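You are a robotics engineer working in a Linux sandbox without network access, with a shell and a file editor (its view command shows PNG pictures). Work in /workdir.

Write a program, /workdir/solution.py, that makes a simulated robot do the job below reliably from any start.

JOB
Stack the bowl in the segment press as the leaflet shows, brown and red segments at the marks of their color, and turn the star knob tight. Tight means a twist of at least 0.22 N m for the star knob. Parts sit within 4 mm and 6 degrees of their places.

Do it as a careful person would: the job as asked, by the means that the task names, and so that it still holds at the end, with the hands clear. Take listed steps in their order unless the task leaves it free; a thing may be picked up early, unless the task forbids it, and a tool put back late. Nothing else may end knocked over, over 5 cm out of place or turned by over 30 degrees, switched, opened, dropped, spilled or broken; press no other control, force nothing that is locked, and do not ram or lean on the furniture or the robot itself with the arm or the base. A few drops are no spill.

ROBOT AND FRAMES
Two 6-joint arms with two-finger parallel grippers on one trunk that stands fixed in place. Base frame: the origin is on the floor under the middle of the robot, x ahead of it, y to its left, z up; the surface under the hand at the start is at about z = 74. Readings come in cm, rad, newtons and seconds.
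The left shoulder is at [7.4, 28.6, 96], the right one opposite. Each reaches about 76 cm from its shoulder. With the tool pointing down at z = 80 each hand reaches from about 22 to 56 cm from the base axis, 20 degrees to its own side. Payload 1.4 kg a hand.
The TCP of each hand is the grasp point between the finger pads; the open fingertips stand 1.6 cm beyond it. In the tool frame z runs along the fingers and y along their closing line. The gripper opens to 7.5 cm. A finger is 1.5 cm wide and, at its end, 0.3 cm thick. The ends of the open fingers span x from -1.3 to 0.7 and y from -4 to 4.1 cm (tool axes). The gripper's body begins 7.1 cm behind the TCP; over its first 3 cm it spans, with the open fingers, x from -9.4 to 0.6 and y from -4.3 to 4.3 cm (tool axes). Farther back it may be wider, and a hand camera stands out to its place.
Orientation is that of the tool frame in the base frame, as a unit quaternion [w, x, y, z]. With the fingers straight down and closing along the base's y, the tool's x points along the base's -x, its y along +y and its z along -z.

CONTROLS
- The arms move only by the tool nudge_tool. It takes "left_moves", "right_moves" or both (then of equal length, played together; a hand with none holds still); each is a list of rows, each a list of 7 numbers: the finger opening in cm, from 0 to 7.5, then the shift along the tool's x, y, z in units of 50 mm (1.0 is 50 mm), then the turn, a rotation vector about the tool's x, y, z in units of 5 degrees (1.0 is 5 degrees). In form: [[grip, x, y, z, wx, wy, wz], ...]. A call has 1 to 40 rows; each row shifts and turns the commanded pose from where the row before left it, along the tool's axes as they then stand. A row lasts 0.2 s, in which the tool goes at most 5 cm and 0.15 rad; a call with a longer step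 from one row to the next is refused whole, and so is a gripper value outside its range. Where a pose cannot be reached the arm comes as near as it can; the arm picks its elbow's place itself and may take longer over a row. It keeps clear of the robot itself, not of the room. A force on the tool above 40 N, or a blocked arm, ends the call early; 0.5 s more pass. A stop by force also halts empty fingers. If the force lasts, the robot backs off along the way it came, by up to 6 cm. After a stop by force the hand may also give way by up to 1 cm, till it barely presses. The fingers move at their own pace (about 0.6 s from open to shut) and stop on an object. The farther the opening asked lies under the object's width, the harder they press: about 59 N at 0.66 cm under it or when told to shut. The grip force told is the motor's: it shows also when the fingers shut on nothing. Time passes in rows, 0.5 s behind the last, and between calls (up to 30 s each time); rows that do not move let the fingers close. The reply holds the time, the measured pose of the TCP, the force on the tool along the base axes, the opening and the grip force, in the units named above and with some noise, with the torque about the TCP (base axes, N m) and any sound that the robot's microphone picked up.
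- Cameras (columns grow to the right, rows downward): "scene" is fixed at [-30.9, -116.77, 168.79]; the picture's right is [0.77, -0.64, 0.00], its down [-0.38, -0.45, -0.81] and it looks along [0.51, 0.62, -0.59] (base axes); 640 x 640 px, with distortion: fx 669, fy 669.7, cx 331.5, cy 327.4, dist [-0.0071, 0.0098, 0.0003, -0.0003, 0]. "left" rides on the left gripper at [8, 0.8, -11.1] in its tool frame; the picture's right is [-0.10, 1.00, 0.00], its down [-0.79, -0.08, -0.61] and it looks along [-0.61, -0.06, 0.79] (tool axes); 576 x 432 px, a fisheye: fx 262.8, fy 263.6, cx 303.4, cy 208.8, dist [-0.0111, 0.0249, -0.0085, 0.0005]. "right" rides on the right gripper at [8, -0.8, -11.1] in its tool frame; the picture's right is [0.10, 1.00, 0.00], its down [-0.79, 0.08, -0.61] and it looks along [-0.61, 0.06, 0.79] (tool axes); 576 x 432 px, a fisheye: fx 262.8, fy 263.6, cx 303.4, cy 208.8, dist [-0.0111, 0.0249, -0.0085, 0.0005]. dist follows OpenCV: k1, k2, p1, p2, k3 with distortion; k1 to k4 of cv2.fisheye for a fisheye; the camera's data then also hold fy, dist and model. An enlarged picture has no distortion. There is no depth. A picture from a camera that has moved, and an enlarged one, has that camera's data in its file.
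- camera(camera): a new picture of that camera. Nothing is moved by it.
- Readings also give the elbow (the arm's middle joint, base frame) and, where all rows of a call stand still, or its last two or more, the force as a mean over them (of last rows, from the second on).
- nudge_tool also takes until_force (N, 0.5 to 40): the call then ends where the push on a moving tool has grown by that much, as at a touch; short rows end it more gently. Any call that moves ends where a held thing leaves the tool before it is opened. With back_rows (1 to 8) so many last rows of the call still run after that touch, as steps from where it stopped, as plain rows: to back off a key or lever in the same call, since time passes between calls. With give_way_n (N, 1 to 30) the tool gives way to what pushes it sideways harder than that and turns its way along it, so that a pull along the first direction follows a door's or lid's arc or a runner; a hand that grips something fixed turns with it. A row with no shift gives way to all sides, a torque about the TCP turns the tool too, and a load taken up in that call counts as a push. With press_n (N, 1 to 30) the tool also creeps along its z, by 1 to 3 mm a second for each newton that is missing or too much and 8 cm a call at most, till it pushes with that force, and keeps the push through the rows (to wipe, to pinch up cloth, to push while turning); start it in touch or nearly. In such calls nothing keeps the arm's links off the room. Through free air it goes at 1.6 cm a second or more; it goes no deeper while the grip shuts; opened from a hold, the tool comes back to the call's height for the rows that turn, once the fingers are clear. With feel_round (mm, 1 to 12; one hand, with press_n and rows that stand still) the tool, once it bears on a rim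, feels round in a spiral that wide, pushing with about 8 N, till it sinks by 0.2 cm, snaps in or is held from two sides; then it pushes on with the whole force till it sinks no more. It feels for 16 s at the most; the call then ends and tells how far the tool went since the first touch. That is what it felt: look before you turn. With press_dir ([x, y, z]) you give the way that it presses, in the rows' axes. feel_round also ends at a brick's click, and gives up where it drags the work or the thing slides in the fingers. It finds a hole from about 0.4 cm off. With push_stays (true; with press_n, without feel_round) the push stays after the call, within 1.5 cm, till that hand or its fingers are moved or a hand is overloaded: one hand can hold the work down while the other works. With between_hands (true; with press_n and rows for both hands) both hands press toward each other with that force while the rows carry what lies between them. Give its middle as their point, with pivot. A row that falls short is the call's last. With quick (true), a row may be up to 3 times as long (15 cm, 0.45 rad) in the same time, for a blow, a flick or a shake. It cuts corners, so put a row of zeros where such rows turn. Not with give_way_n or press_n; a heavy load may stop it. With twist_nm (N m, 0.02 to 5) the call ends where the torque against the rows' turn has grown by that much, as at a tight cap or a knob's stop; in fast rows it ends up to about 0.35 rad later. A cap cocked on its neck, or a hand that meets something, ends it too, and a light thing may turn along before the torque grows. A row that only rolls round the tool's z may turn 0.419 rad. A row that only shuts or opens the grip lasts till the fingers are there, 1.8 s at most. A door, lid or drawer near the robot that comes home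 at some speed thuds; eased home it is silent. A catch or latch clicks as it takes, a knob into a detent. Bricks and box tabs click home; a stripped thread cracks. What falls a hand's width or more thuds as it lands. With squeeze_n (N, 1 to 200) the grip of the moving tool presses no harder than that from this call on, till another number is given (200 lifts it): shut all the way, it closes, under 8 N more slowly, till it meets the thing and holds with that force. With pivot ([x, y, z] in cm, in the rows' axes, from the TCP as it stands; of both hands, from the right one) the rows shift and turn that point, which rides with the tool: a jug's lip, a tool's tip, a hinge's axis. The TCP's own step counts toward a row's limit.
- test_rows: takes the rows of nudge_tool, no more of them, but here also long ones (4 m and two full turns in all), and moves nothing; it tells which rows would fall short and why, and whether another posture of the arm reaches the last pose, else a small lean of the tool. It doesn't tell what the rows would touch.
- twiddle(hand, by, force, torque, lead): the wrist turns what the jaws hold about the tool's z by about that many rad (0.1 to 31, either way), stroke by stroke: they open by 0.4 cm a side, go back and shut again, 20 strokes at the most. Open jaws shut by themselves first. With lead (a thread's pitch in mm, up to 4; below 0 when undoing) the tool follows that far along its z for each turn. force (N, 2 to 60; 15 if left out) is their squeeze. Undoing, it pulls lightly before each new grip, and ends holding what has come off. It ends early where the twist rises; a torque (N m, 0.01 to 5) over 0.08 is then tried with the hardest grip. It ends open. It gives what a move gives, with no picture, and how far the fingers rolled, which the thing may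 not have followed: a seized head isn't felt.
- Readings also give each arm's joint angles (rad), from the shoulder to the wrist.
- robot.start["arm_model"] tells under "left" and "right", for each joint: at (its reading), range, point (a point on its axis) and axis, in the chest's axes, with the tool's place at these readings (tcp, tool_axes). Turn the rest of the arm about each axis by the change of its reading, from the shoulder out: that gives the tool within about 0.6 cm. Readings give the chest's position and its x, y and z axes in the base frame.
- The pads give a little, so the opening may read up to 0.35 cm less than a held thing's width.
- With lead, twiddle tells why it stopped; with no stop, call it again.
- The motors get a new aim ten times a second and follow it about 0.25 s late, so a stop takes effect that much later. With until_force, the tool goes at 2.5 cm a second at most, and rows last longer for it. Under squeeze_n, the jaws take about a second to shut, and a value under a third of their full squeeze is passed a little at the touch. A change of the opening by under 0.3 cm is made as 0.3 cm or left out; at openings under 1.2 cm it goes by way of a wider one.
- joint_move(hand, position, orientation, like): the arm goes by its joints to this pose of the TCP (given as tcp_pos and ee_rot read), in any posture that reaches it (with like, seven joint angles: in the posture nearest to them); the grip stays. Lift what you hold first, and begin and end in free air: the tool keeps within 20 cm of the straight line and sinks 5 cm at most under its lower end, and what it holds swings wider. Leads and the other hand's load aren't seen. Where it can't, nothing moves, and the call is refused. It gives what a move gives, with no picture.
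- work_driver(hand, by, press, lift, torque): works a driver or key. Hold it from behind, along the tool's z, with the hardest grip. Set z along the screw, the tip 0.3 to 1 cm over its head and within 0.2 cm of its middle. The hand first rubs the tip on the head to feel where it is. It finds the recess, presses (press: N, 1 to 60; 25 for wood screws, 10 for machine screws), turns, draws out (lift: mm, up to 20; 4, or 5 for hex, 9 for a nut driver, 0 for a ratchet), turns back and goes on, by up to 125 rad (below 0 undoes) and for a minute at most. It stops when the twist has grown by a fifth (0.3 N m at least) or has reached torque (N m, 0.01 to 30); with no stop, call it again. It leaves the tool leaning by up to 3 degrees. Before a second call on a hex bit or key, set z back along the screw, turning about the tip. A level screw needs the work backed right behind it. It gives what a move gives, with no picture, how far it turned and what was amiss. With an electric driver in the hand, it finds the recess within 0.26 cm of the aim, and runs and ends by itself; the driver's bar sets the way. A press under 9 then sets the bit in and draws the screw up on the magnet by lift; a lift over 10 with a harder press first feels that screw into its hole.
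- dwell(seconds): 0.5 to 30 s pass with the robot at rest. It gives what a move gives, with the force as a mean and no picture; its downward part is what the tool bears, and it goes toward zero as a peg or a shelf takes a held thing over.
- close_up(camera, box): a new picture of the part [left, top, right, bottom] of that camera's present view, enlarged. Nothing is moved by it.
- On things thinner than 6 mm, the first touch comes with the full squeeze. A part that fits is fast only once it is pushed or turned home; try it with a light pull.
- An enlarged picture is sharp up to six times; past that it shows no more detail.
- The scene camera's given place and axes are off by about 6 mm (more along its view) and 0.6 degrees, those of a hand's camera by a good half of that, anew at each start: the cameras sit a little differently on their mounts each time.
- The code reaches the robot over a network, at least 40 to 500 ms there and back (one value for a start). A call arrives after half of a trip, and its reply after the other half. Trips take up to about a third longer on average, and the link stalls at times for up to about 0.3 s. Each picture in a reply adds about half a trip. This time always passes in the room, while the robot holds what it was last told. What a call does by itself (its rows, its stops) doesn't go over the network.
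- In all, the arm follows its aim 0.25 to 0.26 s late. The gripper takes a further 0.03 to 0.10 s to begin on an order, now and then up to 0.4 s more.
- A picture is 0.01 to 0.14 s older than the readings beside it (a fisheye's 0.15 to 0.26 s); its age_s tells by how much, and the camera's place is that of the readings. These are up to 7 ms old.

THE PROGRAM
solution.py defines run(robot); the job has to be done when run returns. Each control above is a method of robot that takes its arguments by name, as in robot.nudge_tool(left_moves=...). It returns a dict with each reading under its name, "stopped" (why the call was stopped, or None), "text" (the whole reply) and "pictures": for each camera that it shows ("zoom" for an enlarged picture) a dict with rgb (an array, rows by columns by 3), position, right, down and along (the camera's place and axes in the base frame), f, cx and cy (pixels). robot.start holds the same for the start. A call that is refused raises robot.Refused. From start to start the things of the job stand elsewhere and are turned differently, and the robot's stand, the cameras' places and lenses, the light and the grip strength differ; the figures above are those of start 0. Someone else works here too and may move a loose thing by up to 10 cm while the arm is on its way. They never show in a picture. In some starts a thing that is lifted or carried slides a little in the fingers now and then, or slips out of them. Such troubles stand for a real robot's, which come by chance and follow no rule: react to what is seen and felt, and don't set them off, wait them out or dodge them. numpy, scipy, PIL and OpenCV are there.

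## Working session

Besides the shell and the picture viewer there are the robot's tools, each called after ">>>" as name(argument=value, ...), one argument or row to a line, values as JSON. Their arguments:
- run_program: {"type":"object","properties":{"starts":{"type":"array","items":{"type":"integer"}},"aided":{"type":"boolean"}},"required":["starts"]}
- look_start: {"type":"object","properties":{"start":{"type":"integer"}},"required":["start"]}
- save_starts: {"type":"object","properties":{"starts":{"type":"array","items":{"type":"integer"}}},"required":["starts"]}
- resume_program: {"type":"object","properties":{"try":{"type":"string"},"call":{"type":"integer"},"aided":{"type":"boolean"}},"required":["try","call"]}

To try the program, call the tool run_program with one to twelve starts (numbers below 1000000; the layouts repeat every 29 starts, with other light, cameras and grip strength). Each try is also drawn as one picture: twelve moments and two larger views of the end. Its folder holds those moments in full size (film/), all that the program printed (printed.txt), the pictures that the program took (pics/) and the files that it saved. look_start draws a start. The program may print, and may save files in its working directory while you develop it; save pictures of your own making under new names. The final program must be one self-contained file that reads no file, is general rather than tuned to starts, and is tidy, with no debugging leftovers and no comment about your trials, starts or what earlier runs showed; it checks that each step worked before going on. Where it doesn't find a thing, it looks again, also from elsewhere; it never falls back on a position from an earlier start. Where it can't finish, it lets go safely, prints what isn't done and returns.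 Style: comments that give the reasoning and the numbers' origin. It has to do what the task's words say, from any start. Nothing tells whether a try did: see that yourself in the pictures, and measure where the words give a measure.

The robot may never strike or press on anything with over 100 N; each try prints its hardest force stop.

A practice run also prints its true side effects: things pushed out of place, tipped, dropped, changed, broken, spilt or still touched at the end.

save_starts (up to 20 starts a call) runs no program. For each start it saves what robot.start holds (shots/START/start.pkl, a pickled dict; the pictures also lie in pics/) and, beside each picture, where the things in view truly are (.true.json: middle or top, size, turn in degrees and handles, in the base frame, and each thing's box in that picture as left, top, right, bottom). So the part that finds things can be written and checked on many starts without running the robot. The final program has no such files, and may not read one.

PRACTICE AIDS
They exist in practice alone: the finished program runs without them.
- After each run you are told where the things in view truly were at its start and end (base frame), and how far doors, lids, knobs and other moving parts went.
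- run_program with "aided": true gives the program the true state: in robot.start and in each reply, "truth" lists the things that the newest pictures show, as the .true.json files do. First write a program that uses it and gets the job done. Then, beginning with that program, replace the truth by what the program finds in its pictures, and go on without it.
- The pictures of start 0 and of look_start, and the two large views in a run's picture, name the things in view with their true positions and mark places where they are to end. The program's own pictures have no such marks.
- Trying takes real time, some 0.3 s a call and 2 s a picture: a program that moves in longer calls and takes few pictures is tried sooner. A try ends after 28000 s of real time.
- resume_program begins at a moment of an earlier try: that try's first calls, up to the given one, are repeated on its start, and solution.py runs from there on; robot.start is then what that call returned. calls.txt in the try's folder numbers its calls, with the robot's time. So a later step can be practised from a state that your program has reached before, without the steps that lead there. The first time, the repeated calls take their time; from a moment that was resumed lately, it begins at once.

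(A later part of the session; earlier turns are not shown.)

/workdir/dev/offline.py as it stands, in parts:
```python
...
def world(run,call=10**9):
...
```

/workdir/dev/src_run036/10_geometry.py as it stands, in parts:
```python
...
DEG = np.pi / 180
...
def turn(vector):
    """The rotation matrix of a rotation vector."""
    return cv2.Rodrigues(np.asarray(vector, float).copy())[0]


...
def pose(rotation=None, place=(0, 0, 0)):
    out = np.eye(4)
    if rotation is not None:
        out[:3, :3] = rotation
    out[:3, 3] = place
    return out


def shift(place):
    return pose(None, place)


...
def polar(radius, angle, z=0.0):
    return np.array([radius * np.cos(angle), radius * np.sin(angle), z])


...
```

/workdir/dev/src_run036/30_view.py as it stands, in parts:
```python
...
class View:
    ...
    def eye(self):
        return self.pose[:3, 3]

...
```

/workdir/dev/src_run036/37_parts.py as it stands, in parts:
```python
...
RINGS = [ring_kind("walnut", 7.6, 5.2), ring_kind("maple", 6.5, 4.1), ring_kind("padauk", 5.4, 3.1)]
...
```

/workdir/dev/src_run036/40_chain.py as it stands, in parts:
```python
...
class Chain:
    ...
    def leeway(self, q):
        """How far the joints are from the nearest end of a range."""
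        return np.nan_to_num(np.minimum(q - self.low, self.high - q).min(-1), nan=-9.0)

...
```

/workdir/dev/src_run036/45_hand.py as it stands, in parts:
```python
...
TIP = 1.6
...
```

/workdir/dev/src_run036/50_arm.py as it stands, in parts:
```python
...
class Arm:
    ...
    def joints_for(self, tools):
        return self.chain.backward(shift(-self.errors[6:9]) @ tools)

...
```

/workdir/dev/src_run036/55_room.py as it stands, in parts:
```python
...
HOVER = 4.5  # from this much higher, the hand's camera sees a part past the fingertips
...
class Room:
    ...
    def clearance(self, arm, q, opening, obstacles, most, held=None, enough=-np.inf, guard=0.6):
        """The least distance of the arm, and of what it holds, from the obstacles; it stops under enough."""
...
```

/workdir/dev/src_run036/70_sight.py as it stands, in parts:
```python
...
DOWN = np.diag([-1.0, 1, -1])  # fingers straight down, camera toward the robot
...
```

View /workdir/runs/036_start315/film.png

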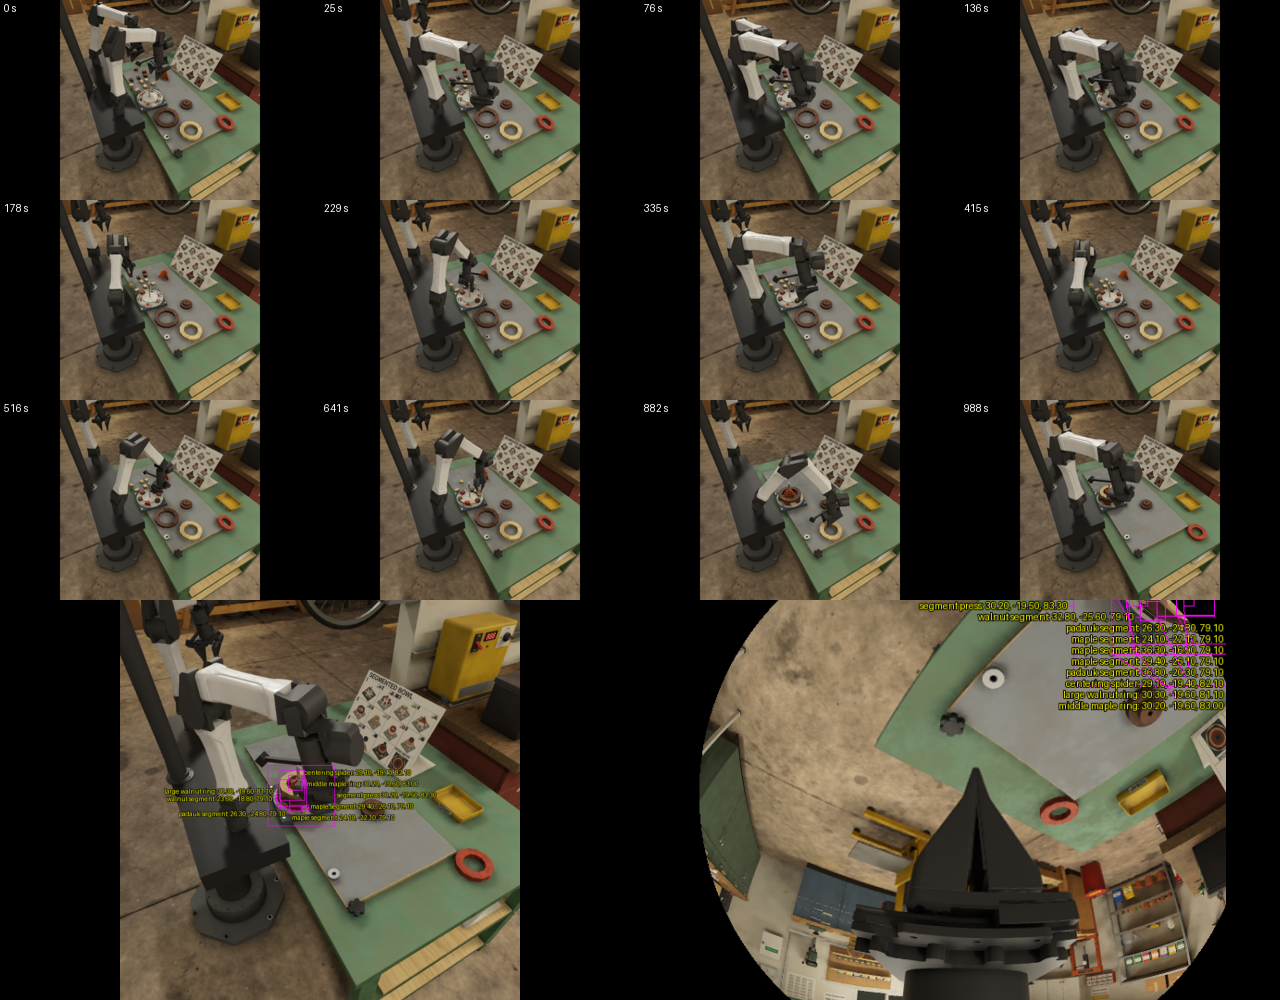

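```bash
cd /workdir/dev; cat src/40_chain* ; sed -n 1,200p src/50_arm*
```

```text
# ---------------------------------------------------------------------------------------------
# Kinematics of one arm, from robot.start["arm_model"].
# ---------------------------------------------------------------------------------------------
JOINTS = [0, 1, 3, 4, 5, 6]  # the third of the seven readings belongs to no joint


def turns(axis, angles):
    """Rotation matrices about one axis, for many angles."""
    K = np.cross(np.eye(3), axis)
    angles = np.asarray(angles)[..., None, None]
    return np.eye(3) + np.sin(angles) * K + (1 - np.cos(angles)) * (K @ K)


def angle_about(axis, a, b):
    return np.arctan2(np.cross(a, b) @ axis, (a * b).sum(-1) - (a @ axis) * (b @ axis))


def apply(matrices, vectors):
    return np.einsum("...ij,...j->...i", matrices, vectors)


class Chain:
    """Base turn, three parallel pitch joints, wrist yaw and roll."""

    def __init__(self, start, side):
        model = start["arm_model"][side]
        chest = pose(Rotation.from_matrix(np.array(start["chest axes"]).T).as_matrix(), start["chest position"])
        self.at = np.array(model["at"])[JOINTS]
        self.low, self.high = np.array(model["range"])[JOINTS].T
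        self.points = carry(chest, np.array(model["point"])[JOINTS])
        self.axes = unit(np.array(model["axis"])[JOINTS]) @ chest[:3, :3].T
        self.tool = chest @ pose(Rotation.from_matrix(np.array(model["tool_axes"]).T).as_matrix(), model["tcp"])
        self.wrist = self.points[5] + self.axes[5] * ((self.points[4] - self.points[5]) @ self.axes[5])
        # The elbow stays bent by 20 degrees; nearer to straight, small steps would take large turns.
        self.bend = angle_about(self.axes[1], self.points[2] - self.points[1], self.points[3] - self.points[2])
        self.low[2] = self.at[2] - self.bend + 20 * DEG

    def links(self, q):
        """The motion of each link from where the model has it."""
        T, out = np.eye(4), []
        for point, axis, angle in zip(self.points, self.axes, q - self.at):
            R = turn(axis * angle)
            T = T @ pose(R, point - R @ point)
            out.append(T)
        return out

    def forward(self, q):
        return self.links(q)[-1] @ self.tool

    def joint_points(self, q):
        return np.array([carry(T, p) for T, p in zip(self.links(q), self.points)])

    def balls(self, q):
        """The centres of balls of 4.5 cm radius that fill the forearm and the two wrist motors."""
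        links, points = self.links(q), self.joint_points(q)
        motor = carry(links[3], self.points[4] + 3.3 * unit(self.points[4] - self.wrist))
        return np.vstack([np.linspace(points[2], points[3], 6), motor, carry(links[3], self.wrist)])

    def jacobian(self, q):
        links = self.links(q)
        axes = np.array([T[:3, :3] @ a for T, a in zip(links, self.axes)])
        levers = (links[-1] @ self.tool)[:3, 3] - [carry(T, p) for T, p in zip(links, self.points)]
        return np.vstack([np.cross(axes, levers).T, axes.T])

    def backward(self, tools):
        """The joint angles (elbow up) for one or many tool poses; not a number beyond the arm's length."""
        (a1, n, _, _, a5, a6), (p1, p2, p3, p4, _, _) = self.axes, self.points
        motion = np.asarray(tools) @ inverse(self.tool)
        wrist = apply(motion[..., :3, :3], self.wrist) + motion[..., :3, 3]
        t1 = angle_about(a1, self.wrist - p1, wrist - p1)
        undo = turns(a1, -t1)
        rest = undo @ motion[..., :3, :3]
        roll_axis = rest @ a6
        way = np.sign(n @ np.cross(a5, a6))
        t5 = np.arcsin(np.clip(way * roll_axis @ n, -1, 1)) - np.arcsin(way * a6 @ n)
        pitch = angle_about(n, turns(a5, t5) @ a6, roll_axis)
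        t6 = angle_about(a6, a5, turns(a5, -t5) @ turns(n, -pitch) @ rest @ a5)
        reach = p1 + apply(undo, wrist - p1) - turns(n, pitch) @ (self.wrist - p4) - p2
        upper, fore = p3 - p2, p4 - p3
        cosine = ((reach ** 2).sum(-1) - upper @ upper - fore @ fore) / (2 * norm(upper) * norm(fore))
        t3 = np.arccos(np.where(np.abs(cosine) < 1, cosine, np.nan)) - self.bend
        t2 = angle_about(n, upper + turns(n, t3) @ fore, reach)
        q = self.at + np.stack([t1, t2, t3, pitch - t2 - t3, t5, t6], -1)
        middle = (self.low + self.high) / 2
        return middle + wrap(q - middle)

    def leeway(self, q):
        """How far the joints are from the nearest end of a range."""
        return np.nan_to_num(np.minimum(q - self.low, self.high - q).min(-1), nan=-9.0)

    def nearest(self, tool, q, low, high):
        """Joint angles between low and high that bring the TCP to its place, with the least lean of the tool."""
        weight = np.array([1, 1, 1, 2, 2, 2.0])
        for _ in range(25):
            miss, J = weight * gap(self.forward(q), tool), weight[:, None] * self.jacobian(q)
            pull = J.T @ miss
            J[:, ((q <= low) & (pull < 0)) | ((q >= high) & (pull > 0))] = 0
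            step = np.linalg.solve(J.T @ J + 0.5 * np.eye(6), J.T @ miss)
            q = np.clip(q + step * min(1, 0.3 / max(np.abs(step).max(), 1e-9)), low, high)
            if np.abs(step).max() < 1e-3:
                break
        return q


# ---------------------------------------------------------------------------------------------
# One arm: where it truly is, how it is moved, and its camera.
# ---------------------------------------------------------------------------------------------
class Arm:
    """Joint angles come in three sorts: aim is commanded, read is told, joints is what they truly are.

    errors, which the Gauge finds, holds six joint offsets, a shift of the whole arm, and for each joint the
    share of its lag (aim less read) by which its link lags further, unseen by the motor.
    """

    def __init__(self, robot, side):
        self.robot, self.side = robot, side
        self.chain = Chain(robot.start, side)
        self.errors, self.learnt = np.zeros(15), np.zeros((2, 6))
        self.note(robot.start)
        self.aim, self.grip, self.anchored, self.interrupted = self.read.copy(), 7.5, False, None
        self.other, self.load = None, None  # the other arm, and the plan by which this one holds a part
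        self.lens = robot.start["pictures"][side]
        self.mount = inverse(self.read_pose) @ camera_pose(self.lens)
        self.foot = self.chain.points[0]
        self.grey = np.full(3, 140.0)  # the board's colour as this camera sees it, once that is measured

    def note(self, reply):
        w, x, y, z = reply[self.side + "_ee_rot"]
        self.read_pose = pose(Rotation.from_quat([x, y, z, w]).as_matrix(), reply[self.side + "_tcp_pos"])
        # The TCP's pose is told more finely than the joint angles are, except with the arm stretched out.
        coarse, fine = np.array(reply[self.side + "_joint angles"])[JOINTS], self.chain.backward(self.read_pose)
        self.read = fine if np.abs(np.nan_to_num(fine) - coarse).max() < 0.004 else coarse
        self.opening, self.reply = reply[self.side + "_opening"], reply
        self.squeeze = reply[self.side + "_gripper_force"]  # dev
        self.force = np.array(reply.get(self.side + "_mean force", reply[self.side + "_force"]))  # dev

    def joints_at(self, read, aim):
        return read + self.errors[:6] - self.errors[9:] * (aim - read)

    @property
    def joints(self):
        return self.joints_at(self.read, self.aim)

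    def tool_at(self, q):
        return shift(self.errors[6:9]) @ self.chain.forward(q)

    def joints_for(self, tools):
        return self.chain.backward(shift(-self.errors[6:9]) @ tools)

    def leeway(self, q):
        return self.chain.leeway(q - self.errors[:6])

    def nearest(self, tool, q, leeway=0.08):
        """Joint angles near q that bring the TCP to a pose's place, leaning the tool where it has to."""
        offsets = self.errors[:6]
        low, high = self.chain.low + offsets + leeway, self.chain.high + offsets - leeway
        return self.chain.nearest(shift(-self.errors[6:9]) @ tool, q, low, high)

    @property
    def tool(self):
        return self.tool_at(self.joints)

    def camera_at(self, read, aim):
        return self.tool_at(self.joints_at(read, aim)) @ self.mount

    @property
    def camera(self):
        return self.tool @ self.mount

    def anchor(self):
        """Make the commanded pose known: joint_move sets it outright, while rows only add to it."""
        T = self.chain.forward(self.aim)
        x, y, z, w = Rotation.from_matrix(T[:3, :3]).as_quat().tolist()
        with contextlib.suppress(self.robot.Refused):  # then it is tried again before the next move
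            self.note(self.robot.joint_move(hand=self.side, position=T[:3, 3].tolist(), orientation=[w, x, y, z],
                                            like=np.insert(self.aim, 2, 0).tolist()))
            self.anchored = True

    def rows(self, aims, pace):
        """Rows through a chain of aims, at pace times the longest step allowed, easing in and out."""
        aims = np.array([self.aim] + list(aims))
        lengths = [0.0]
        for a, b in zip(aims, aims[1:]):
            steps = np.array([self.chain.jacobian(a + t * (b - a)) @ (b - a) for t in (0, 0.33, 0.67, 1)])
            lengths.append(lengths[-1] + max(np.linalg.norm(steps[:, :3], axis=1).max() / 5,
                                             np.linalg.norm(steps[:, 3:], axis=1).max() / 0.15, 1e-6))
        whole = lengths[-1] / (0.93 * pace)
        weights = np.r_[0.5, np.ones(int(np.ceil(whole - 1.2))), 0.5, 0.2] if whole > 2 else np.ones(int(whole) + 1)
        rows, T = [], self.chain.forward(self.aim)
        for s in np.cumsum(weights) / weights.sum() * lengths[-1]:
            aim = np.array([np.interp(s, lengths, column) for column in aims.T])
            step = inverse(T) @ self.chain.forward(aim)
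            rows.append((aim, np.r_[step[:3, 3] / 5, turn_vector(step[:3, :3]) / (5 * DEG)].tolist()))
            T = self.chain.forward(aim)
        return rows

    def play(self, rows, **options):
        """Send rows in calls of 40 at the most. Returns why the arm was stopped, if it was."""
        if not self.anchored:
            self.anchor()
        for first in range(0, len(rows), 40):
            batch = rows[first:first + 40]
            moves = [[float(self.grip)] + row for _, row in batch]
            self.note(self.robot.nudge_tool(**{self.side + "_moves": moves}, **options))
            self.aim = batch[-1][0]
            astray = np.abs(self.aim - self.read).max() > 0.17  # friction and a load leave half of that at most
            short = astray or "out of reach" in self.reply["text"]
            self.interrupted = self.reply["stopped"] or ("fell short" if short else None)
            if self.interrupted:  # a stop resets the commanded poses of both arms
                self.aim, self.anchored, self.other.anchored = self.read.copy(), False, False
                self.anchor()
                return self.interrupted
        return None

    def lag(self, q, way):
        """The lag that friction leaves after moving that way; the shoulder's grows with the arm's reach."""
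        points = self.chain.joint_points(q)
        friction = np.array([7.5, max(0.8 * norm((points[5] - points[1])[:2]) - 4, 6), 18, 19, 16, 14])
        return (friction * way + [0, -4, -2.5, 0, 0, 0]) / 1000 + np.where(way > 0, *self.learnt)

    def aim_for(self, q, ways):
        return q - self.errors[:6] + (1 + self.errors[9:]) * self.lag(q, ways)

    def follow(self, path, pace=0.7, still=2, free=True, **options):
        """Go through a list of true joint angles, leading each joint by its lag.

        After a move through free air, what the lags turned out to be is kept for the next small one.
        """
        aims, last, ways = [], self.joints, np.zeros(6)
        aim = np.clip(self.aim, self.aim_for(last, -np.ones(6)), self.aim_for(last, np.ones(6)))
        for q in path:
            moving = np.abs(q - last) > 0.0008
            ways = np.where(moving, np.sign(q - last), ways)
            aim = np.where(moving, self.aim_for(q, ways), aim)
            aims.append(np.clip(aim, self.chain.low + 0.003, self.chain.high - 0.003))
            last = np.where(moving, q, last)
        far = np.abs(last - self.joints).max() > 0.25
        stopped = self.play(self.rows(aims, pace) + [(aims[-1], [0.0] * 6)] * still, **options)
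        if free and not stopped:
            surprise = self.aim - self.read - self.lag(last, ways)
            self.learnt += 0.7 * surprise * [ways > 0, ways < 0]
            self.learnt = np.clip(self.learnt * (0.4 if far else 1), -0.012, 0.012)
        return stopped

    def trace(self, tools, pace, **options):
        """Move the tool through a list of poses, leaning it where one cannot be reached."""
        path = [self.joints]
        for T in tools:
            q = self.joints_for(T)
            path.append(q if self.leeway(q) > 0.01 else self.nearest(T, path[-1], 0.04))
        return self.follow(path[1:], pace, **options)

    def glide(self, goal, pace=0.35, **options):
        """Move the tool along a straight line."""
        step = gap(self.tool, goal)
        shares = np.linspace(0, 1, int(norm(step[:3]) / 2.5) + 2)[1:]
        return self.trace([nudged(self.tool, share * step) for share in shares], pace, **options)

    def correct(self, goal, weights=(1, 1, 0.4, 4, 4, 4), point=None, pace=0.3, free=True):
        """One small move toward a pose, judged at a point that rides with the tool. Each joint that moves
        misses by some mrad, the more so if it turns back, so few are moved. Returns whether any was."""
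        q, lever = self.joints, np.eye(6)
        if point is not None:
            lever[:3, 3:] = np.cross(point - self.tool[:3, 3], np.eye(3))
        lever *= np.array(weights)[:, None]
        miss, J = lever @ gap(self.tool, goal), lever @ self.chain.jacobian(q)
        options = []
        for chosen in np.ndindex((2,) * 6):
            step = np.linalg.lstsq(J * chosen, miss, rcond=1e-6)[0]
            turning = np.sign(step) != np.sign(self.aim - self.read)
            scatter = np.linalg.norm(J, axis=0) * chosen * np.where(turning, 0.0025, 0.0012)
            if not any(chosen) or self.leeway(q + step) > 0.01:
                options.append((norm(miss - J @ step) ** 2 + norm(scatter) ** 2, chosen, step))
        _, chosen, step = min(options, key=lambda option: option[0])
        if any(chosen):
            self.follow([q + step], pace, free=free)
        return any(chosen)

    def settle(self, goal, within, tries=3):
        for _ in range(tries):
            miss = gap(self.tool, goal)
            if norm(miss * [1, 1, 1, 4, 4, 4]) < within or not self.correct(goal, (1, 1, 1, 4, 4, 4)):
                break

    def set_grip(self, opening, **options):
        self.grip = opening
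        return self.play([(self.aim, [0.0] * 6)], **options)

    def window(self, low, high):
        """An enlarged picture between two corners, given as slopes off the camera's axis."""
        f, centre, size = self.lens["f"], np.array([self.lens["cx"], self.lens["cy"]]), self.lens["rgb"].shape[1::-1]
        # The enlargement spans the box's corners after undistorting, so the box is found by iteration.
        # The lens is close enough to an ideal fisheye for that.
        box = np.arctan([low, high])
        for _ in range(12):
            corners = np.array([[x, y] for x in box[:, 0] for y in box[:, 1]])
            angles = np.maximum(np.linalg.norm(corners, axis=1, keepdims=True), 1e-6)
            slopes = corners * np.tan(np.minimum(angles, 1.4)) / angles
            box = box + 0.7 * (np.arctan([low, high]) - np.arctan([slopes.min(0), slopes.max(0)]))
            box = np.clip(box, -centre / f, (size - centre) / f)
        reply = self.robot.close_up(camera=self.side, box=(centre + f * box).ravel().tolist())
        picture = reply["pictures"]["zoom"]
        view = View(picture["rgb"], picture["f"], [picture["cx"], picture["cy"]], self.camera, self.grey)
        view.blind = cv2.dilate(view.silhouette(hand(self.opening, self.side), self.tool, 9), np.ones((7, 7)))
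```

```bash
cd /workdir/dev; cat > t_hook2.py <<'E'
from offline import *
job=world('36_315'); room=job.room; arm=job.arms[1]
ring=[t for t in room.things if t.kind is RINGS[2]][0]
print(ring.pose[:3,3], arm.foot, room.ground.pose[:3,3], room.ground.half, arm.errors)
ring.pose=pose(np.eye(3),[66.4,-68.3,75.3]); ring.lost=False
kind,centre,obstacles=ring.kind,ring.pose[:3,3],room.obstacles(ring)
outward=np.arctan2(*(centre-arm.foot)[1::-1]); rim=centre[2]+kind.half
for depth in (1.3,0.7):
  for lean in range(45,91,5):
    for roll in (90,-90,45,-45,0):
      row=[]
      for beyond in (-3,-2,-1,0,1,2):
        R = turn(Z * outward) @ turn(-Y * lean * DEG) @ turn(Z * roll * DEG) @ DOWN
        tool = pose(R, centre * [1, 1, 0] + beyond * polar(1,outward) + Z * (rim - depth) - R @ (TIP * Z))
        q=arm.joints_for(tool); q2=arm.joints_for(shift(Z*HOVER)@tool)
        lw=min(arm.leeway(q),arm.leeway(q2))
        row.append('   --        ' if not lw>0 else '%5.2f %3.1f %3.1f'%(lw,room.clearance(arm,q,0,[ring.body],2),room.clearance(arm,q,0,obstacles,2)))
      if any('--' not in r for r in row): print(depth,lean,'%4d'%roll,' | '.join(row))
E
python3 t_hook2.py
```

```text
[ 63.402 -59.963  75.906] [  6.   -30.    91.91] [ 43.357 -18.903  75.5  ] [20.3  43.55] [ 0.022 -0.006  0.022 -0.087 -0.018 -0.028 -0.893 -0.393  0.684  0.29   0.017  0.043  0.124  0.11   0.105]
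1.3 45   90  0.23 -0.6 1.0 |  0.08 -0.4 1.0 |    --         |    --         |    --         |    --        
1.3 45  -90  0.24 -0.7 0.9 |  0.10 -0.4 0.9 |    --         |    --         |    --         |    --        
1.3 50   90  0.38 -0.6 0.9 |  0.27 -0.6 0.9 |  0.14 -0.5 1.0 |    --         |    --         |    --        
1.3 50  -90  0.40 -0.7 0.9 |  0.29 -0.6 0.9 |  0.16 -0.5 0.9 |    --         |    --         |    --        
1.3 50   45  0.18 -0.7 0.6 |  0.02 -0.8 0.6 |    --         |    --         |    --         |    --        
1.3 50  -45  0.20 -0.6 0.6 |  0.03 -0.8 0.6 |    --         |    --         |    --         |    --        
1.3 50    0  0.08 -0.7 0.1 |    --         |    --         |    --         |    --         |    --        
1.3 55   90  0.49 -0.6 0.5 |  0.40 -0.7 0.5 |  0.29 -0.5 0.5 |  0.16 -0.3 0.5 |    --         |    --        
1.3 55  -90  0.50 -0.7 0.5 |  0.41 -0.7 0.5 |  0.31 -0.6 0.5 |  0.18 -0.1 0.9 |  0.01 -0.3 0.9 |    --        
1.3 55   45  0.36 -0.8 0.6 |  0.24 -0.9 0.6 |  0.10 -0.5 0.6 |    --         |    --         |    --        
1.3 55  -45  0.37 -0.6 -0.3 |  0.26 -0.9 -0.3 |  0.11 -0.5 -0.3 |    --         |    --         |    --        
1.3 55    0  0.30 -0.6 -0.5 |  0.17 -0.8 -0.5 |  0.00 -0.2 -0.5 |    --         |    --         |    --        
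1.3 60   90  0.57 -0.7 -0.3 |  0.48 -0.9 -0.3 |  0.39 -0.6 -0.3 |  0.28 -0.4 -0.3 |  0.14 -0.5 -0.3 |    --        
1.3 60  -90  0.49 -0.7 -0.3 |  0.49 -0.9 -0.3 |  0.40 -0.6 0.2 |  0.29 -0.4 0.4 |  0.16 -0.5 0.7 |    --        
1.3 60   45  0.48 -0.7 0.4 |  0.39 -0.8 0.4 |  0.27 -0.8 0.4 |  0.14 -0.5 0.4 |    --         |    --        
1.3 60  -45  0.49 -0.7 -0.7 |  0.40 -0.8 -0.7 |  0.28 -0.8 -0.7 |  0.15 -0.5 -0.7 |    --         |    --        
1.3 60    0  0.45 -0.6 -0.7 |  0.35 -0.8 -0.7 |  0.23 -0.5 -0.7 |  0.08 -0.2 -0.7 |    --         |    --        
1.3 65   90  0.56 -0.7 -0.7 |  0.54 -0.8 -0.7 |  0.45 -0.8 -0.7 |  0.35 -0.6 -0.7 |  0.23 -0.8 -0.7 |  0.09 -0.7 -0.6
1.3 65  -90  0.49 -0.7 -0.7 |  0.49 -0.8 -0.7 |  0.46 -0.8 -0.3 |  0.36 -0.5 -0.1 |  0.25 -0.8 0.1 |  0.11 -0.8 0.4
1.3 65   45  0.57 -0.7 -0.4 |  0.48 -0.7 -0.4 |  0.38 -0.8 -0.4 |  0.27 -0.5 -0.4 |  0.14 -0.2 -0.2 |    --        
1.3 65  -45  0.58 -0.7 -0.7 |  0.49 -0.6 -0.7 |  0.39 -0.8 -0.7 |  0.28 -0.8 -0.7 |  0.15 -0.5 -0.7 |    --        
1.3 65    0  0.55 -0.7 -0.7 |  0.46 -0.8 -0.7 |  0.36 -0.7 -0.7 |  0.24 -0.3 -0.7 |  0.10 -0.1 -0.7 |    --        
1.3 70   90  0.55 -0.7 -0.7 |  0.55 -0.7 -0.7 |  0.48 -0.8 -0.7 |  0.38 -0.6 -0.7 |  0.27 -0.8 -0.6 |  0.14 -0.7 -0.6
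1.3 70  -90  0.48 -0.8 -0.6 |  0.48 -0.7 -0.6 |  0.48 -0.8 -0.6 |  0.39 -0.5 -0.6 |  0.29 -0.8 -0.1 |  0.16 -0.8 -0.4
1.3 70   45  0.63 -0.7 -0.7 |  0.55 -0.7 -0.7 |  0.46 -0.6 -0.7 |  0.36 -0.7 -0.7 |  0.24 -0.5 -0.5 |  0.10 -0.5 -0.4
1.3 70  -45  0.64 -0.7 -0.7 |  0.55 -0.7 -0.7 |  0.47 -0.6 -0.7 |  0.37 -0.7 -0.7 |  0.25 -0.5 -0.7 |  0.11 -0.5 -0.7
1.3 70    0  0.62 -0.7 -0.7 |  0.54 -0.7 -0.7 |  0.45 -0.7 -0.7 |  0.35 -0.6 -0.7 |  0.23 -0.3 -0.7 |  0.09 -0.2 -0.4
1.3 75   90  0.54 -0.7 -0.3 |  0.54 -0.8 -0.3 |  0.48 -0.7 -0.3 |  0.38 -0.5 -0.3 |  0.28 -0.9 -0.3 |  0.15 -0.7 -0.3
1.3 75  -90  0.48 -0.8 -0.3 |  0.48 -0.9 -0.3 |  0.48 -0.7 -0.3 |  0.40 -0.5 -0.3 |  0.29 -0.6 -0.3 |  0.17 -0.8 -0.3
1.3 75   45  0.66 -0.8 -0.7 |  0.58 -0.7 -0.7 |  0.50 -0.7 -0.7 |  0.40 -0.7 -0.4 |  0.30 -0.7 -0.4 |  0.17 -0.8 -0.4
1.3 75  -45  0.67 -0.8 -0.5 |  0.59 -0.7 -0.5 |  0.50 -0.7 -0.5 |  0.41 -0.7 -0.5 |  0.31 -0.6 -0.5 |  0.18 -0.7 -0.5
1.3 75    0  0.67 -0.8 -0.7 |  0.59 -0.7 -0.7 |  0.51 -0.7 -0.7 |  0.41 -0.7 -0.7 |  0.31 -0.7 -0.7 |  0.18 -0.4 -0.6
1.3 80   90  0.53 -0.7 -1.9 |  0.53 -0.9 -1.9 |  0.45 -0.7 -1.9 |  0.35 -0.7 -1.9 |  0.24 -0.6 -1.9 |  0.11 -0.6 -1.9
1.3 80  -90  0.47 -0.7 -1.9 |  0.47 -0.9 -1.9 |  0.46 -0.7 -1.9 |  0.37 -0.8 -1.9 |  0.26 -0.7 -1.9 |  0.13 -0.6 -1.9
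1.3 80   45  0.67 -0.8 -0.7 |  0.59 -0.7 -0.7 |  0.51 -0.7 -0.7 |  0.42 -0.7 -0.6 |  0.31 -0.7 -0.6 |  0.19 -0.7 -0.6
1.3 80  -45  0.67 -0.8 -0.7 |  0.60 -0.7 -0.7 |  0.52 -0.7 -0.7 |  0.42 -0.7 -0.7 |  0.32 -0.7 -0.7 |  0.20 -0.6 -0.7
1.3 80    0  0.69 -0.8 -0.7 |  0.61 -0.7 -0.7 |  0.53 -0.6 -0.7 |  0.44 -0.7 -0.7 |  0.34 -0.7 -0.7 |  0.23 -0.9 -0.7
1.3 85   90  0.50 -0.7 -3.5 |  0.47 -0.8 -3.5 |  0.39 -0.9 -3.5 |  0.29 -0.8 -3.5 |  0.17 -0.9 -3.5 |  0.01 -0.7 -3.5
1.3 85  -90  0.47 -0.6 -3.5 |  0.47 -0.7 -3.5 |  0.40 -0.6 -3.5 |  0.30 -0.8 -3.5 |  0.18 -0.8 -3.5 |  0.03 -0.7 -3.4
1.3 85   45  0.57 -0.8 -0.4 |  0.57 -0.6 -0.4 |  0.49 -0.6 -0.4 |  0.40 -0.8 -0.4 |  0.30 -0.7 -0.4 |  0.17 -0.7 -0.4
1.3 85  -45  0.57 -0.7 -0.4 |  0.58 -0.7 -0.4 |  0.50 -0.6 -0.4 |  0.41 -0.7 -0.4 |  0.31 -0.7 -0.4 |  0.18 -0.8 -0.4
1.3 85    0  0.58 -0.8 -0.7 |  0.61 -0.5 -0.7 |  0.53 -0.5 -0.7 |  0.44 -0.5 -0.7 |  0.35 -0.6 -0.7 |  0.23 -0.6 -0.7
1.3 90   90  0.42 -0.6 -5.0 |  0.38 -0.7 -5.0 |  0.29 -0.7 -5.0 |  0.18 -0.7 -5.0 |  0.03 -0.7 -5.0 |    --        
1.3 90  -90  0.42 -0.6 -5.1 |  0.39 -0.7 -5.1 |  0.31 -0.6 -5.1 |  0.19 -0.5 -5.1 |  0.05 -0.6 -5.1 |    --        
1.3 90   45  0.46 -0.7 -1.9 |  0.51 -0.7 -1.9 |  0.44 -0.6 -1.9 |  0.35 -0.8 -1.9 |  0.24 -0.7 -1.9 |  0.11 -0.7 -1.9
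1.3 90  -45  0.46 -0.7 -1.9 |  0.50 -0.6 -1.9 |  0.45 -0.7 -1.9 |  0.36 -0.6 -1.9 |  0.25 -0.7 -1.9 |  0.12 -0.7 -1.9
1.3 90    0  0.46 -0.7 -0.6 |  0.51 -0.7 -0.6 |  0.50 -0.7 -0.6 |  0.41 -0.5 -0.6 |  0.31 -0.8 -0.6 |  0.19 -0.8 -0.6
0.7 45   90  0.23 -0.5 1.5 |  0.09 -0.1 1.6 |    --         |    --         |    --         |    --        
0.7 45  -90  0.25 -0.5 1.5 |  0.11 -0.1 1.5 |    --         |    --         |    --         |    --        
0.7 50   90  0.39 -0.6 1.2 |  0.28 -0.2 1.5 |  0.15 -0.1 1.5 |    --         |    --         |    --        
0.7 50  -90  0.41 -0.6 1.5 |  0.30 -0.1 1.5 |  0.17 -0.1 1.5 |    --         |    --         |    --        
0.7 50   45  0.19 -0.7 1.2 |  0.02 -0.2 1.2 |    --         |    --         |    --         |    --        
0.7 50  -45  0.20 -0.7 1.2 |  0.04 -0.2 1.2 |    --         |    --         |    --         |    --        
0.7 50    0  0.07 -0.6 0.7 |    --         |    --         |    --         |    --         |    --        
0.7 55   90  0.50 -0.6 1.0 |  0.41 -0.3 1.0 |  0.30 -0.1 1.1 |  0.17 0.0 1.1 |  0.00 0.2 0.8 |    --        
0.7 55  -90  0.50 -0.6 1.1 |  0.42 -0.1 1.0 |  0.31 -0.1 1.1 |  0.19 0.0 1.1 |  0.03 0.1 1.4 |    --        
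0.7 55   45  0.37 -0.8 1.2 |  0.25 -0.4 1.2 |  0.11 -0.1 1.2 |    --         |    --         |    --        
0.7 55  -45  0.38 -0.8 0.3 |  0.26 -0.4 0.3 |  0.12 -0.1 0.3 |    --         |    --         |    --        
0.7 55    0  0.31 -0.7 -0.6 |  0.18 -0.2 -0.6 |  0.01 -0.0 -0.6 |    --         |    --         |    --        
0.7 60   90  0.57 -0.6 0.3 |  0.49 -0.4 0.3 |  0.40 -0.3 0.3 |  0.29 -0.1 0.3 |  0.16 -0.0 0.3 |    --        
0.7 60  -90  0.49 -0.7 0.3 |  0.49 -0.3 0.3 |  0.41 -0.3 0.3 |  0.30 -0.1 0.8 |  0.18 0.0 0.9 |  0.01 0.1 1.3
0.7 60   45  0.49 -0.9 1.0 |  0.39 -0.5 1.0 |  0.28 -0.2 1.0 |  0.15 -0.0 1.0 |    --         |    --        
0.7 60  -45  0.50 -0.8 -0.7 |  0.40 -0.5 -0.7 |  0.29 -0.2 -0.7 |  0.16 -0.0 -0.7 |    --         |    --        
0.7 60    0  0.45 -0.8 -0.7 |  0.35 -0.3 -0.7 |  0.23 -0.2 -0.7 |  0.09 0.2 -0.7 |    --         |    --        
0.7 65   90  0.56 -0.6 -0.5 |  0.55 -0.5 -0.5 |  0.46 -0.4 -0.5 |  0.36 -0.2 -0.5 |  0.25 -0.2 -0.5 |  0.11 -0.2 -0.5
0.7 65  -90  0.49 -0.7 -0.5 |  0.49 -0.5 -0.3 |  0.47 -0.5 -0.1 |  0.38 -0.2 0.3 |  0.26 -0.2 0.4 |  0.13 -0.2 0.7
0.7 65   45  0.58 -0.9 0.2 |  0.49 -0.7 0.2 |  0.39 -0.4 0.2 |  0.29 -0.3 0.2 |  0.15 -0.1 0.2 |    --        
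0.7 65  -45  0.59 -0.8 -0.7 |  0.50 -0.7 -0.7 |  0.40 -0.4 -0.7 |  0.30 -0.3 -0.7 |  0.17 -0.1 -0.7 |    --        
0.7 65    0  0.56 -0.9 -0.7 |  0.47 -0.5 -0.7 |  0.37 -0.1 -0.7 |  0.26 0.0 -0.7 |  0.11 0.3 -0.7 |    --        
0.7 70   90  0.55 -0.6 -0.7 |  0.55 -0.6 -0.7 |  0.49 -0.6 -0.7 |  0.40 -0.5 -0.7 |  0.29 -0.6 -0.7 |  0.16 -0.6 -0.7
0.7 70  -90  0.48 -0.7 -0.7 |  0.48 -0.6 -0.7 |  0.48 -0.6 -0.7 |  0.41 -0.5 -0.3 |  0.31 -0.5 -0.1 |  0.18 -0.6 0.2
0.7 70   45  0.64 -0.8 -0.6 |  0.56 -0.9 -0.6 |  0.47 -0.7 -0.6 |  0.37 -0.5 -0.5 |  0.26 -0.2 -0.2 |  0.12 -0.1 -0.1
0.7 70  -45  0.65 -0.8 -0.7 |  0.56 -0.9 -0.7 |  0.48 -0.7 -0.7 |  0.38 -0.6 -0.7 |  0.27 -0.5 -0.7 |  0.13 -0.3 -0.7
0.7 70    0  0.63 -0.9 -0.7 |  0.55 -0.7 -0.7 |  0.46 -0.3 -0.7 |  0.36 -0.0 -0.7 |  0.25 0.1 -0.6 |  0.10 0.3 -0.6
0.7 75   90  0.54 -0.6 -0.6 |  0.54 -0.8 -0.6 |  0.49 -0.7 -0.6 |  0.40 -0.6 -0.6 |  0.30 -0.8 -0.6 |  0.17 -0.8 -0.6
0.7 75  -90  0.48 -0.7 -0.6 |  0.48 -0.8 -0.6 |  0.48 -0.8 -0.4 |  0.41 -0.5 -0.3 |  0.31 -0.8 -0.0 |  0.19 -0.8 -0.6
0.7 75   45  0.67 -0.8 -0.7 |  0.59 -0.8 -0.7 |  0.51 -0.8 -0.7 |  0.42 -0.5 -0.7 |  0.31 -0.4 -0.7 |  0.19 -0.4 -0.6
0.7 75  -45  0.68 -0.7 -0.7 |  0.60 -0.8 -0.7 |  0.52 -0.8 -0.7 |  0.43 -0.8 -0.7 |  0.32 -0.5 -0.7 |  0.20 -0.4 -0.7
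0.7 75    0  0.68 -0.8 -0.5 |  0.60 -0.8 -0.5 |  0.52 -0.6 -0.5 |  0.43 -0.3 -0.5 |  0.32 -0.1 -0.4 |  0.20 -0.0 -0.4
0.7 80   90  0.53 -0.6 -1.3 |  0.53 -0.9 -1.3 |  0.47 -0.9 -1.3 |  0.38 -0.6 -1.3 |  0.27 -0.8 -1.3 |  0.14 -0.7 -1.3
0.7 80  -90  0.47 -0.7 -1.3 |  0.47 -0.9 -1.3 |  0.47 -0.8 -1.3 |  0.39 -0.5 -1.3 |  0.28 -0.6 -1.3 |  0.16 -0.8 -1.3
0.7 80   45  0.68 -0.8 -0.7 |  0.61 -0.7 -0.7 |  0.52 -0.7 -0.7 |  0.43 -0.7 -0.7 |  0.33 -0.6 -0.7 |  0.22 -0.7 -0.7
0.7 80  -45  0.69 -0.6 -0.6 |  0.61 -0.7 -0.6 |  0.53 -0.7 -0.6 |  0.44 -0.7 -0.6 |  0.34 -0.6 -0.6 |  0.23 -0.7 -0.6
0.7 80    0  0.70 -0.7 -0.3 |  0.63 -0.8 -0.3 |  0.55 -0.7 -0.3 |  0.46 -0.7 -0.3 |  0.36 -0.5 -0.3 |  0.25 -0.3 -0.2
0.7 85   90  0.52 -0.6 -2.9 |  0.49 -0.8 -2.9 |  0.41 -0.7 -2.9 |  0.32 -0.6 -2.9 |  0.20 -0.9 -2.9 |  0.06 -0.7 -2.9
0.7 85  -90  0.47 -0.7 -2.9 |  0.47 -0.8 -2.9 |  0.43 -0.6 -2.9 |  0.33 -0.5 -2.9 |  0.22 -0.6 -2.9 |  0.08 -0.7 -2.9
0.7 85   45  0.58 -0.7 -0.7 |  0.59 -0.7 -0.7 |  0.51 -0.6 -0.7 |  0.42 -0.7 -0.5 |  0.32 -0.6 -0.5 |  0.20 -0.8 -0.5
0.7 85  -45  0.57 -0.6 -0.6 |  0.60 -0.7 -0.6 |  0.52 -0.7 -0.6 |  0.43 -0.7 -0.6 |  0.33 -0.7 -0.6 |  0.21 -0.6 -0.6
0.7 85    0  0.59 -0.7 -0.4 |  0.63 -0.7 -0.4 |  0.55 -0.7 -0.4 |  0.46 -0.7 -0.4 |  0.37 -0.7 -0.4 |  0.25 -0.8 -0.2
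0.7 90   90  0.44 -0.7 -4.4 |  0.41 -0.6 -4.4 |  0.32 -0.7 -4.4 |  0.21 -0.7 -4.4 |  0.08 -0.6 -4.4 |    --        
0.7 90  -90  0.44 -0.7 -4.5 |  0.41 -0.8 -4.5 |  0.34 -0.6 -4.5 |  0.23 -0.8 -4.5 |  0.10 -0.8 -4.5 |    --        
0.7 90   45  0.46 -0.7 -1.3 |  0.51 -0.7 -1.3 |  0.47 -0.7 -1.3 |  0.37 -0.7 -1.3 |  0.27 -0.7 -1.3 |  0.14 -0.7 -1.3
0.7 90  -45  0.46 -0.6 -1.3 |  0.51 -0.7 -1.3 |  0.47 -0.7 -1.3 |  0.38 -0.7 -1.3 |  0.28 -0.7 -1.3 |  0.15 -0.8 -1.3
0.7 90    0  0.46 -0.6 -0.0 |  0.51 -0.7 -0.0 |  0.52 -0.6 -0.0 |  0.43 -0.6 -0.0 |  0.34 -0.6 -0.0 |  0.22 -0.6 -0.0
```

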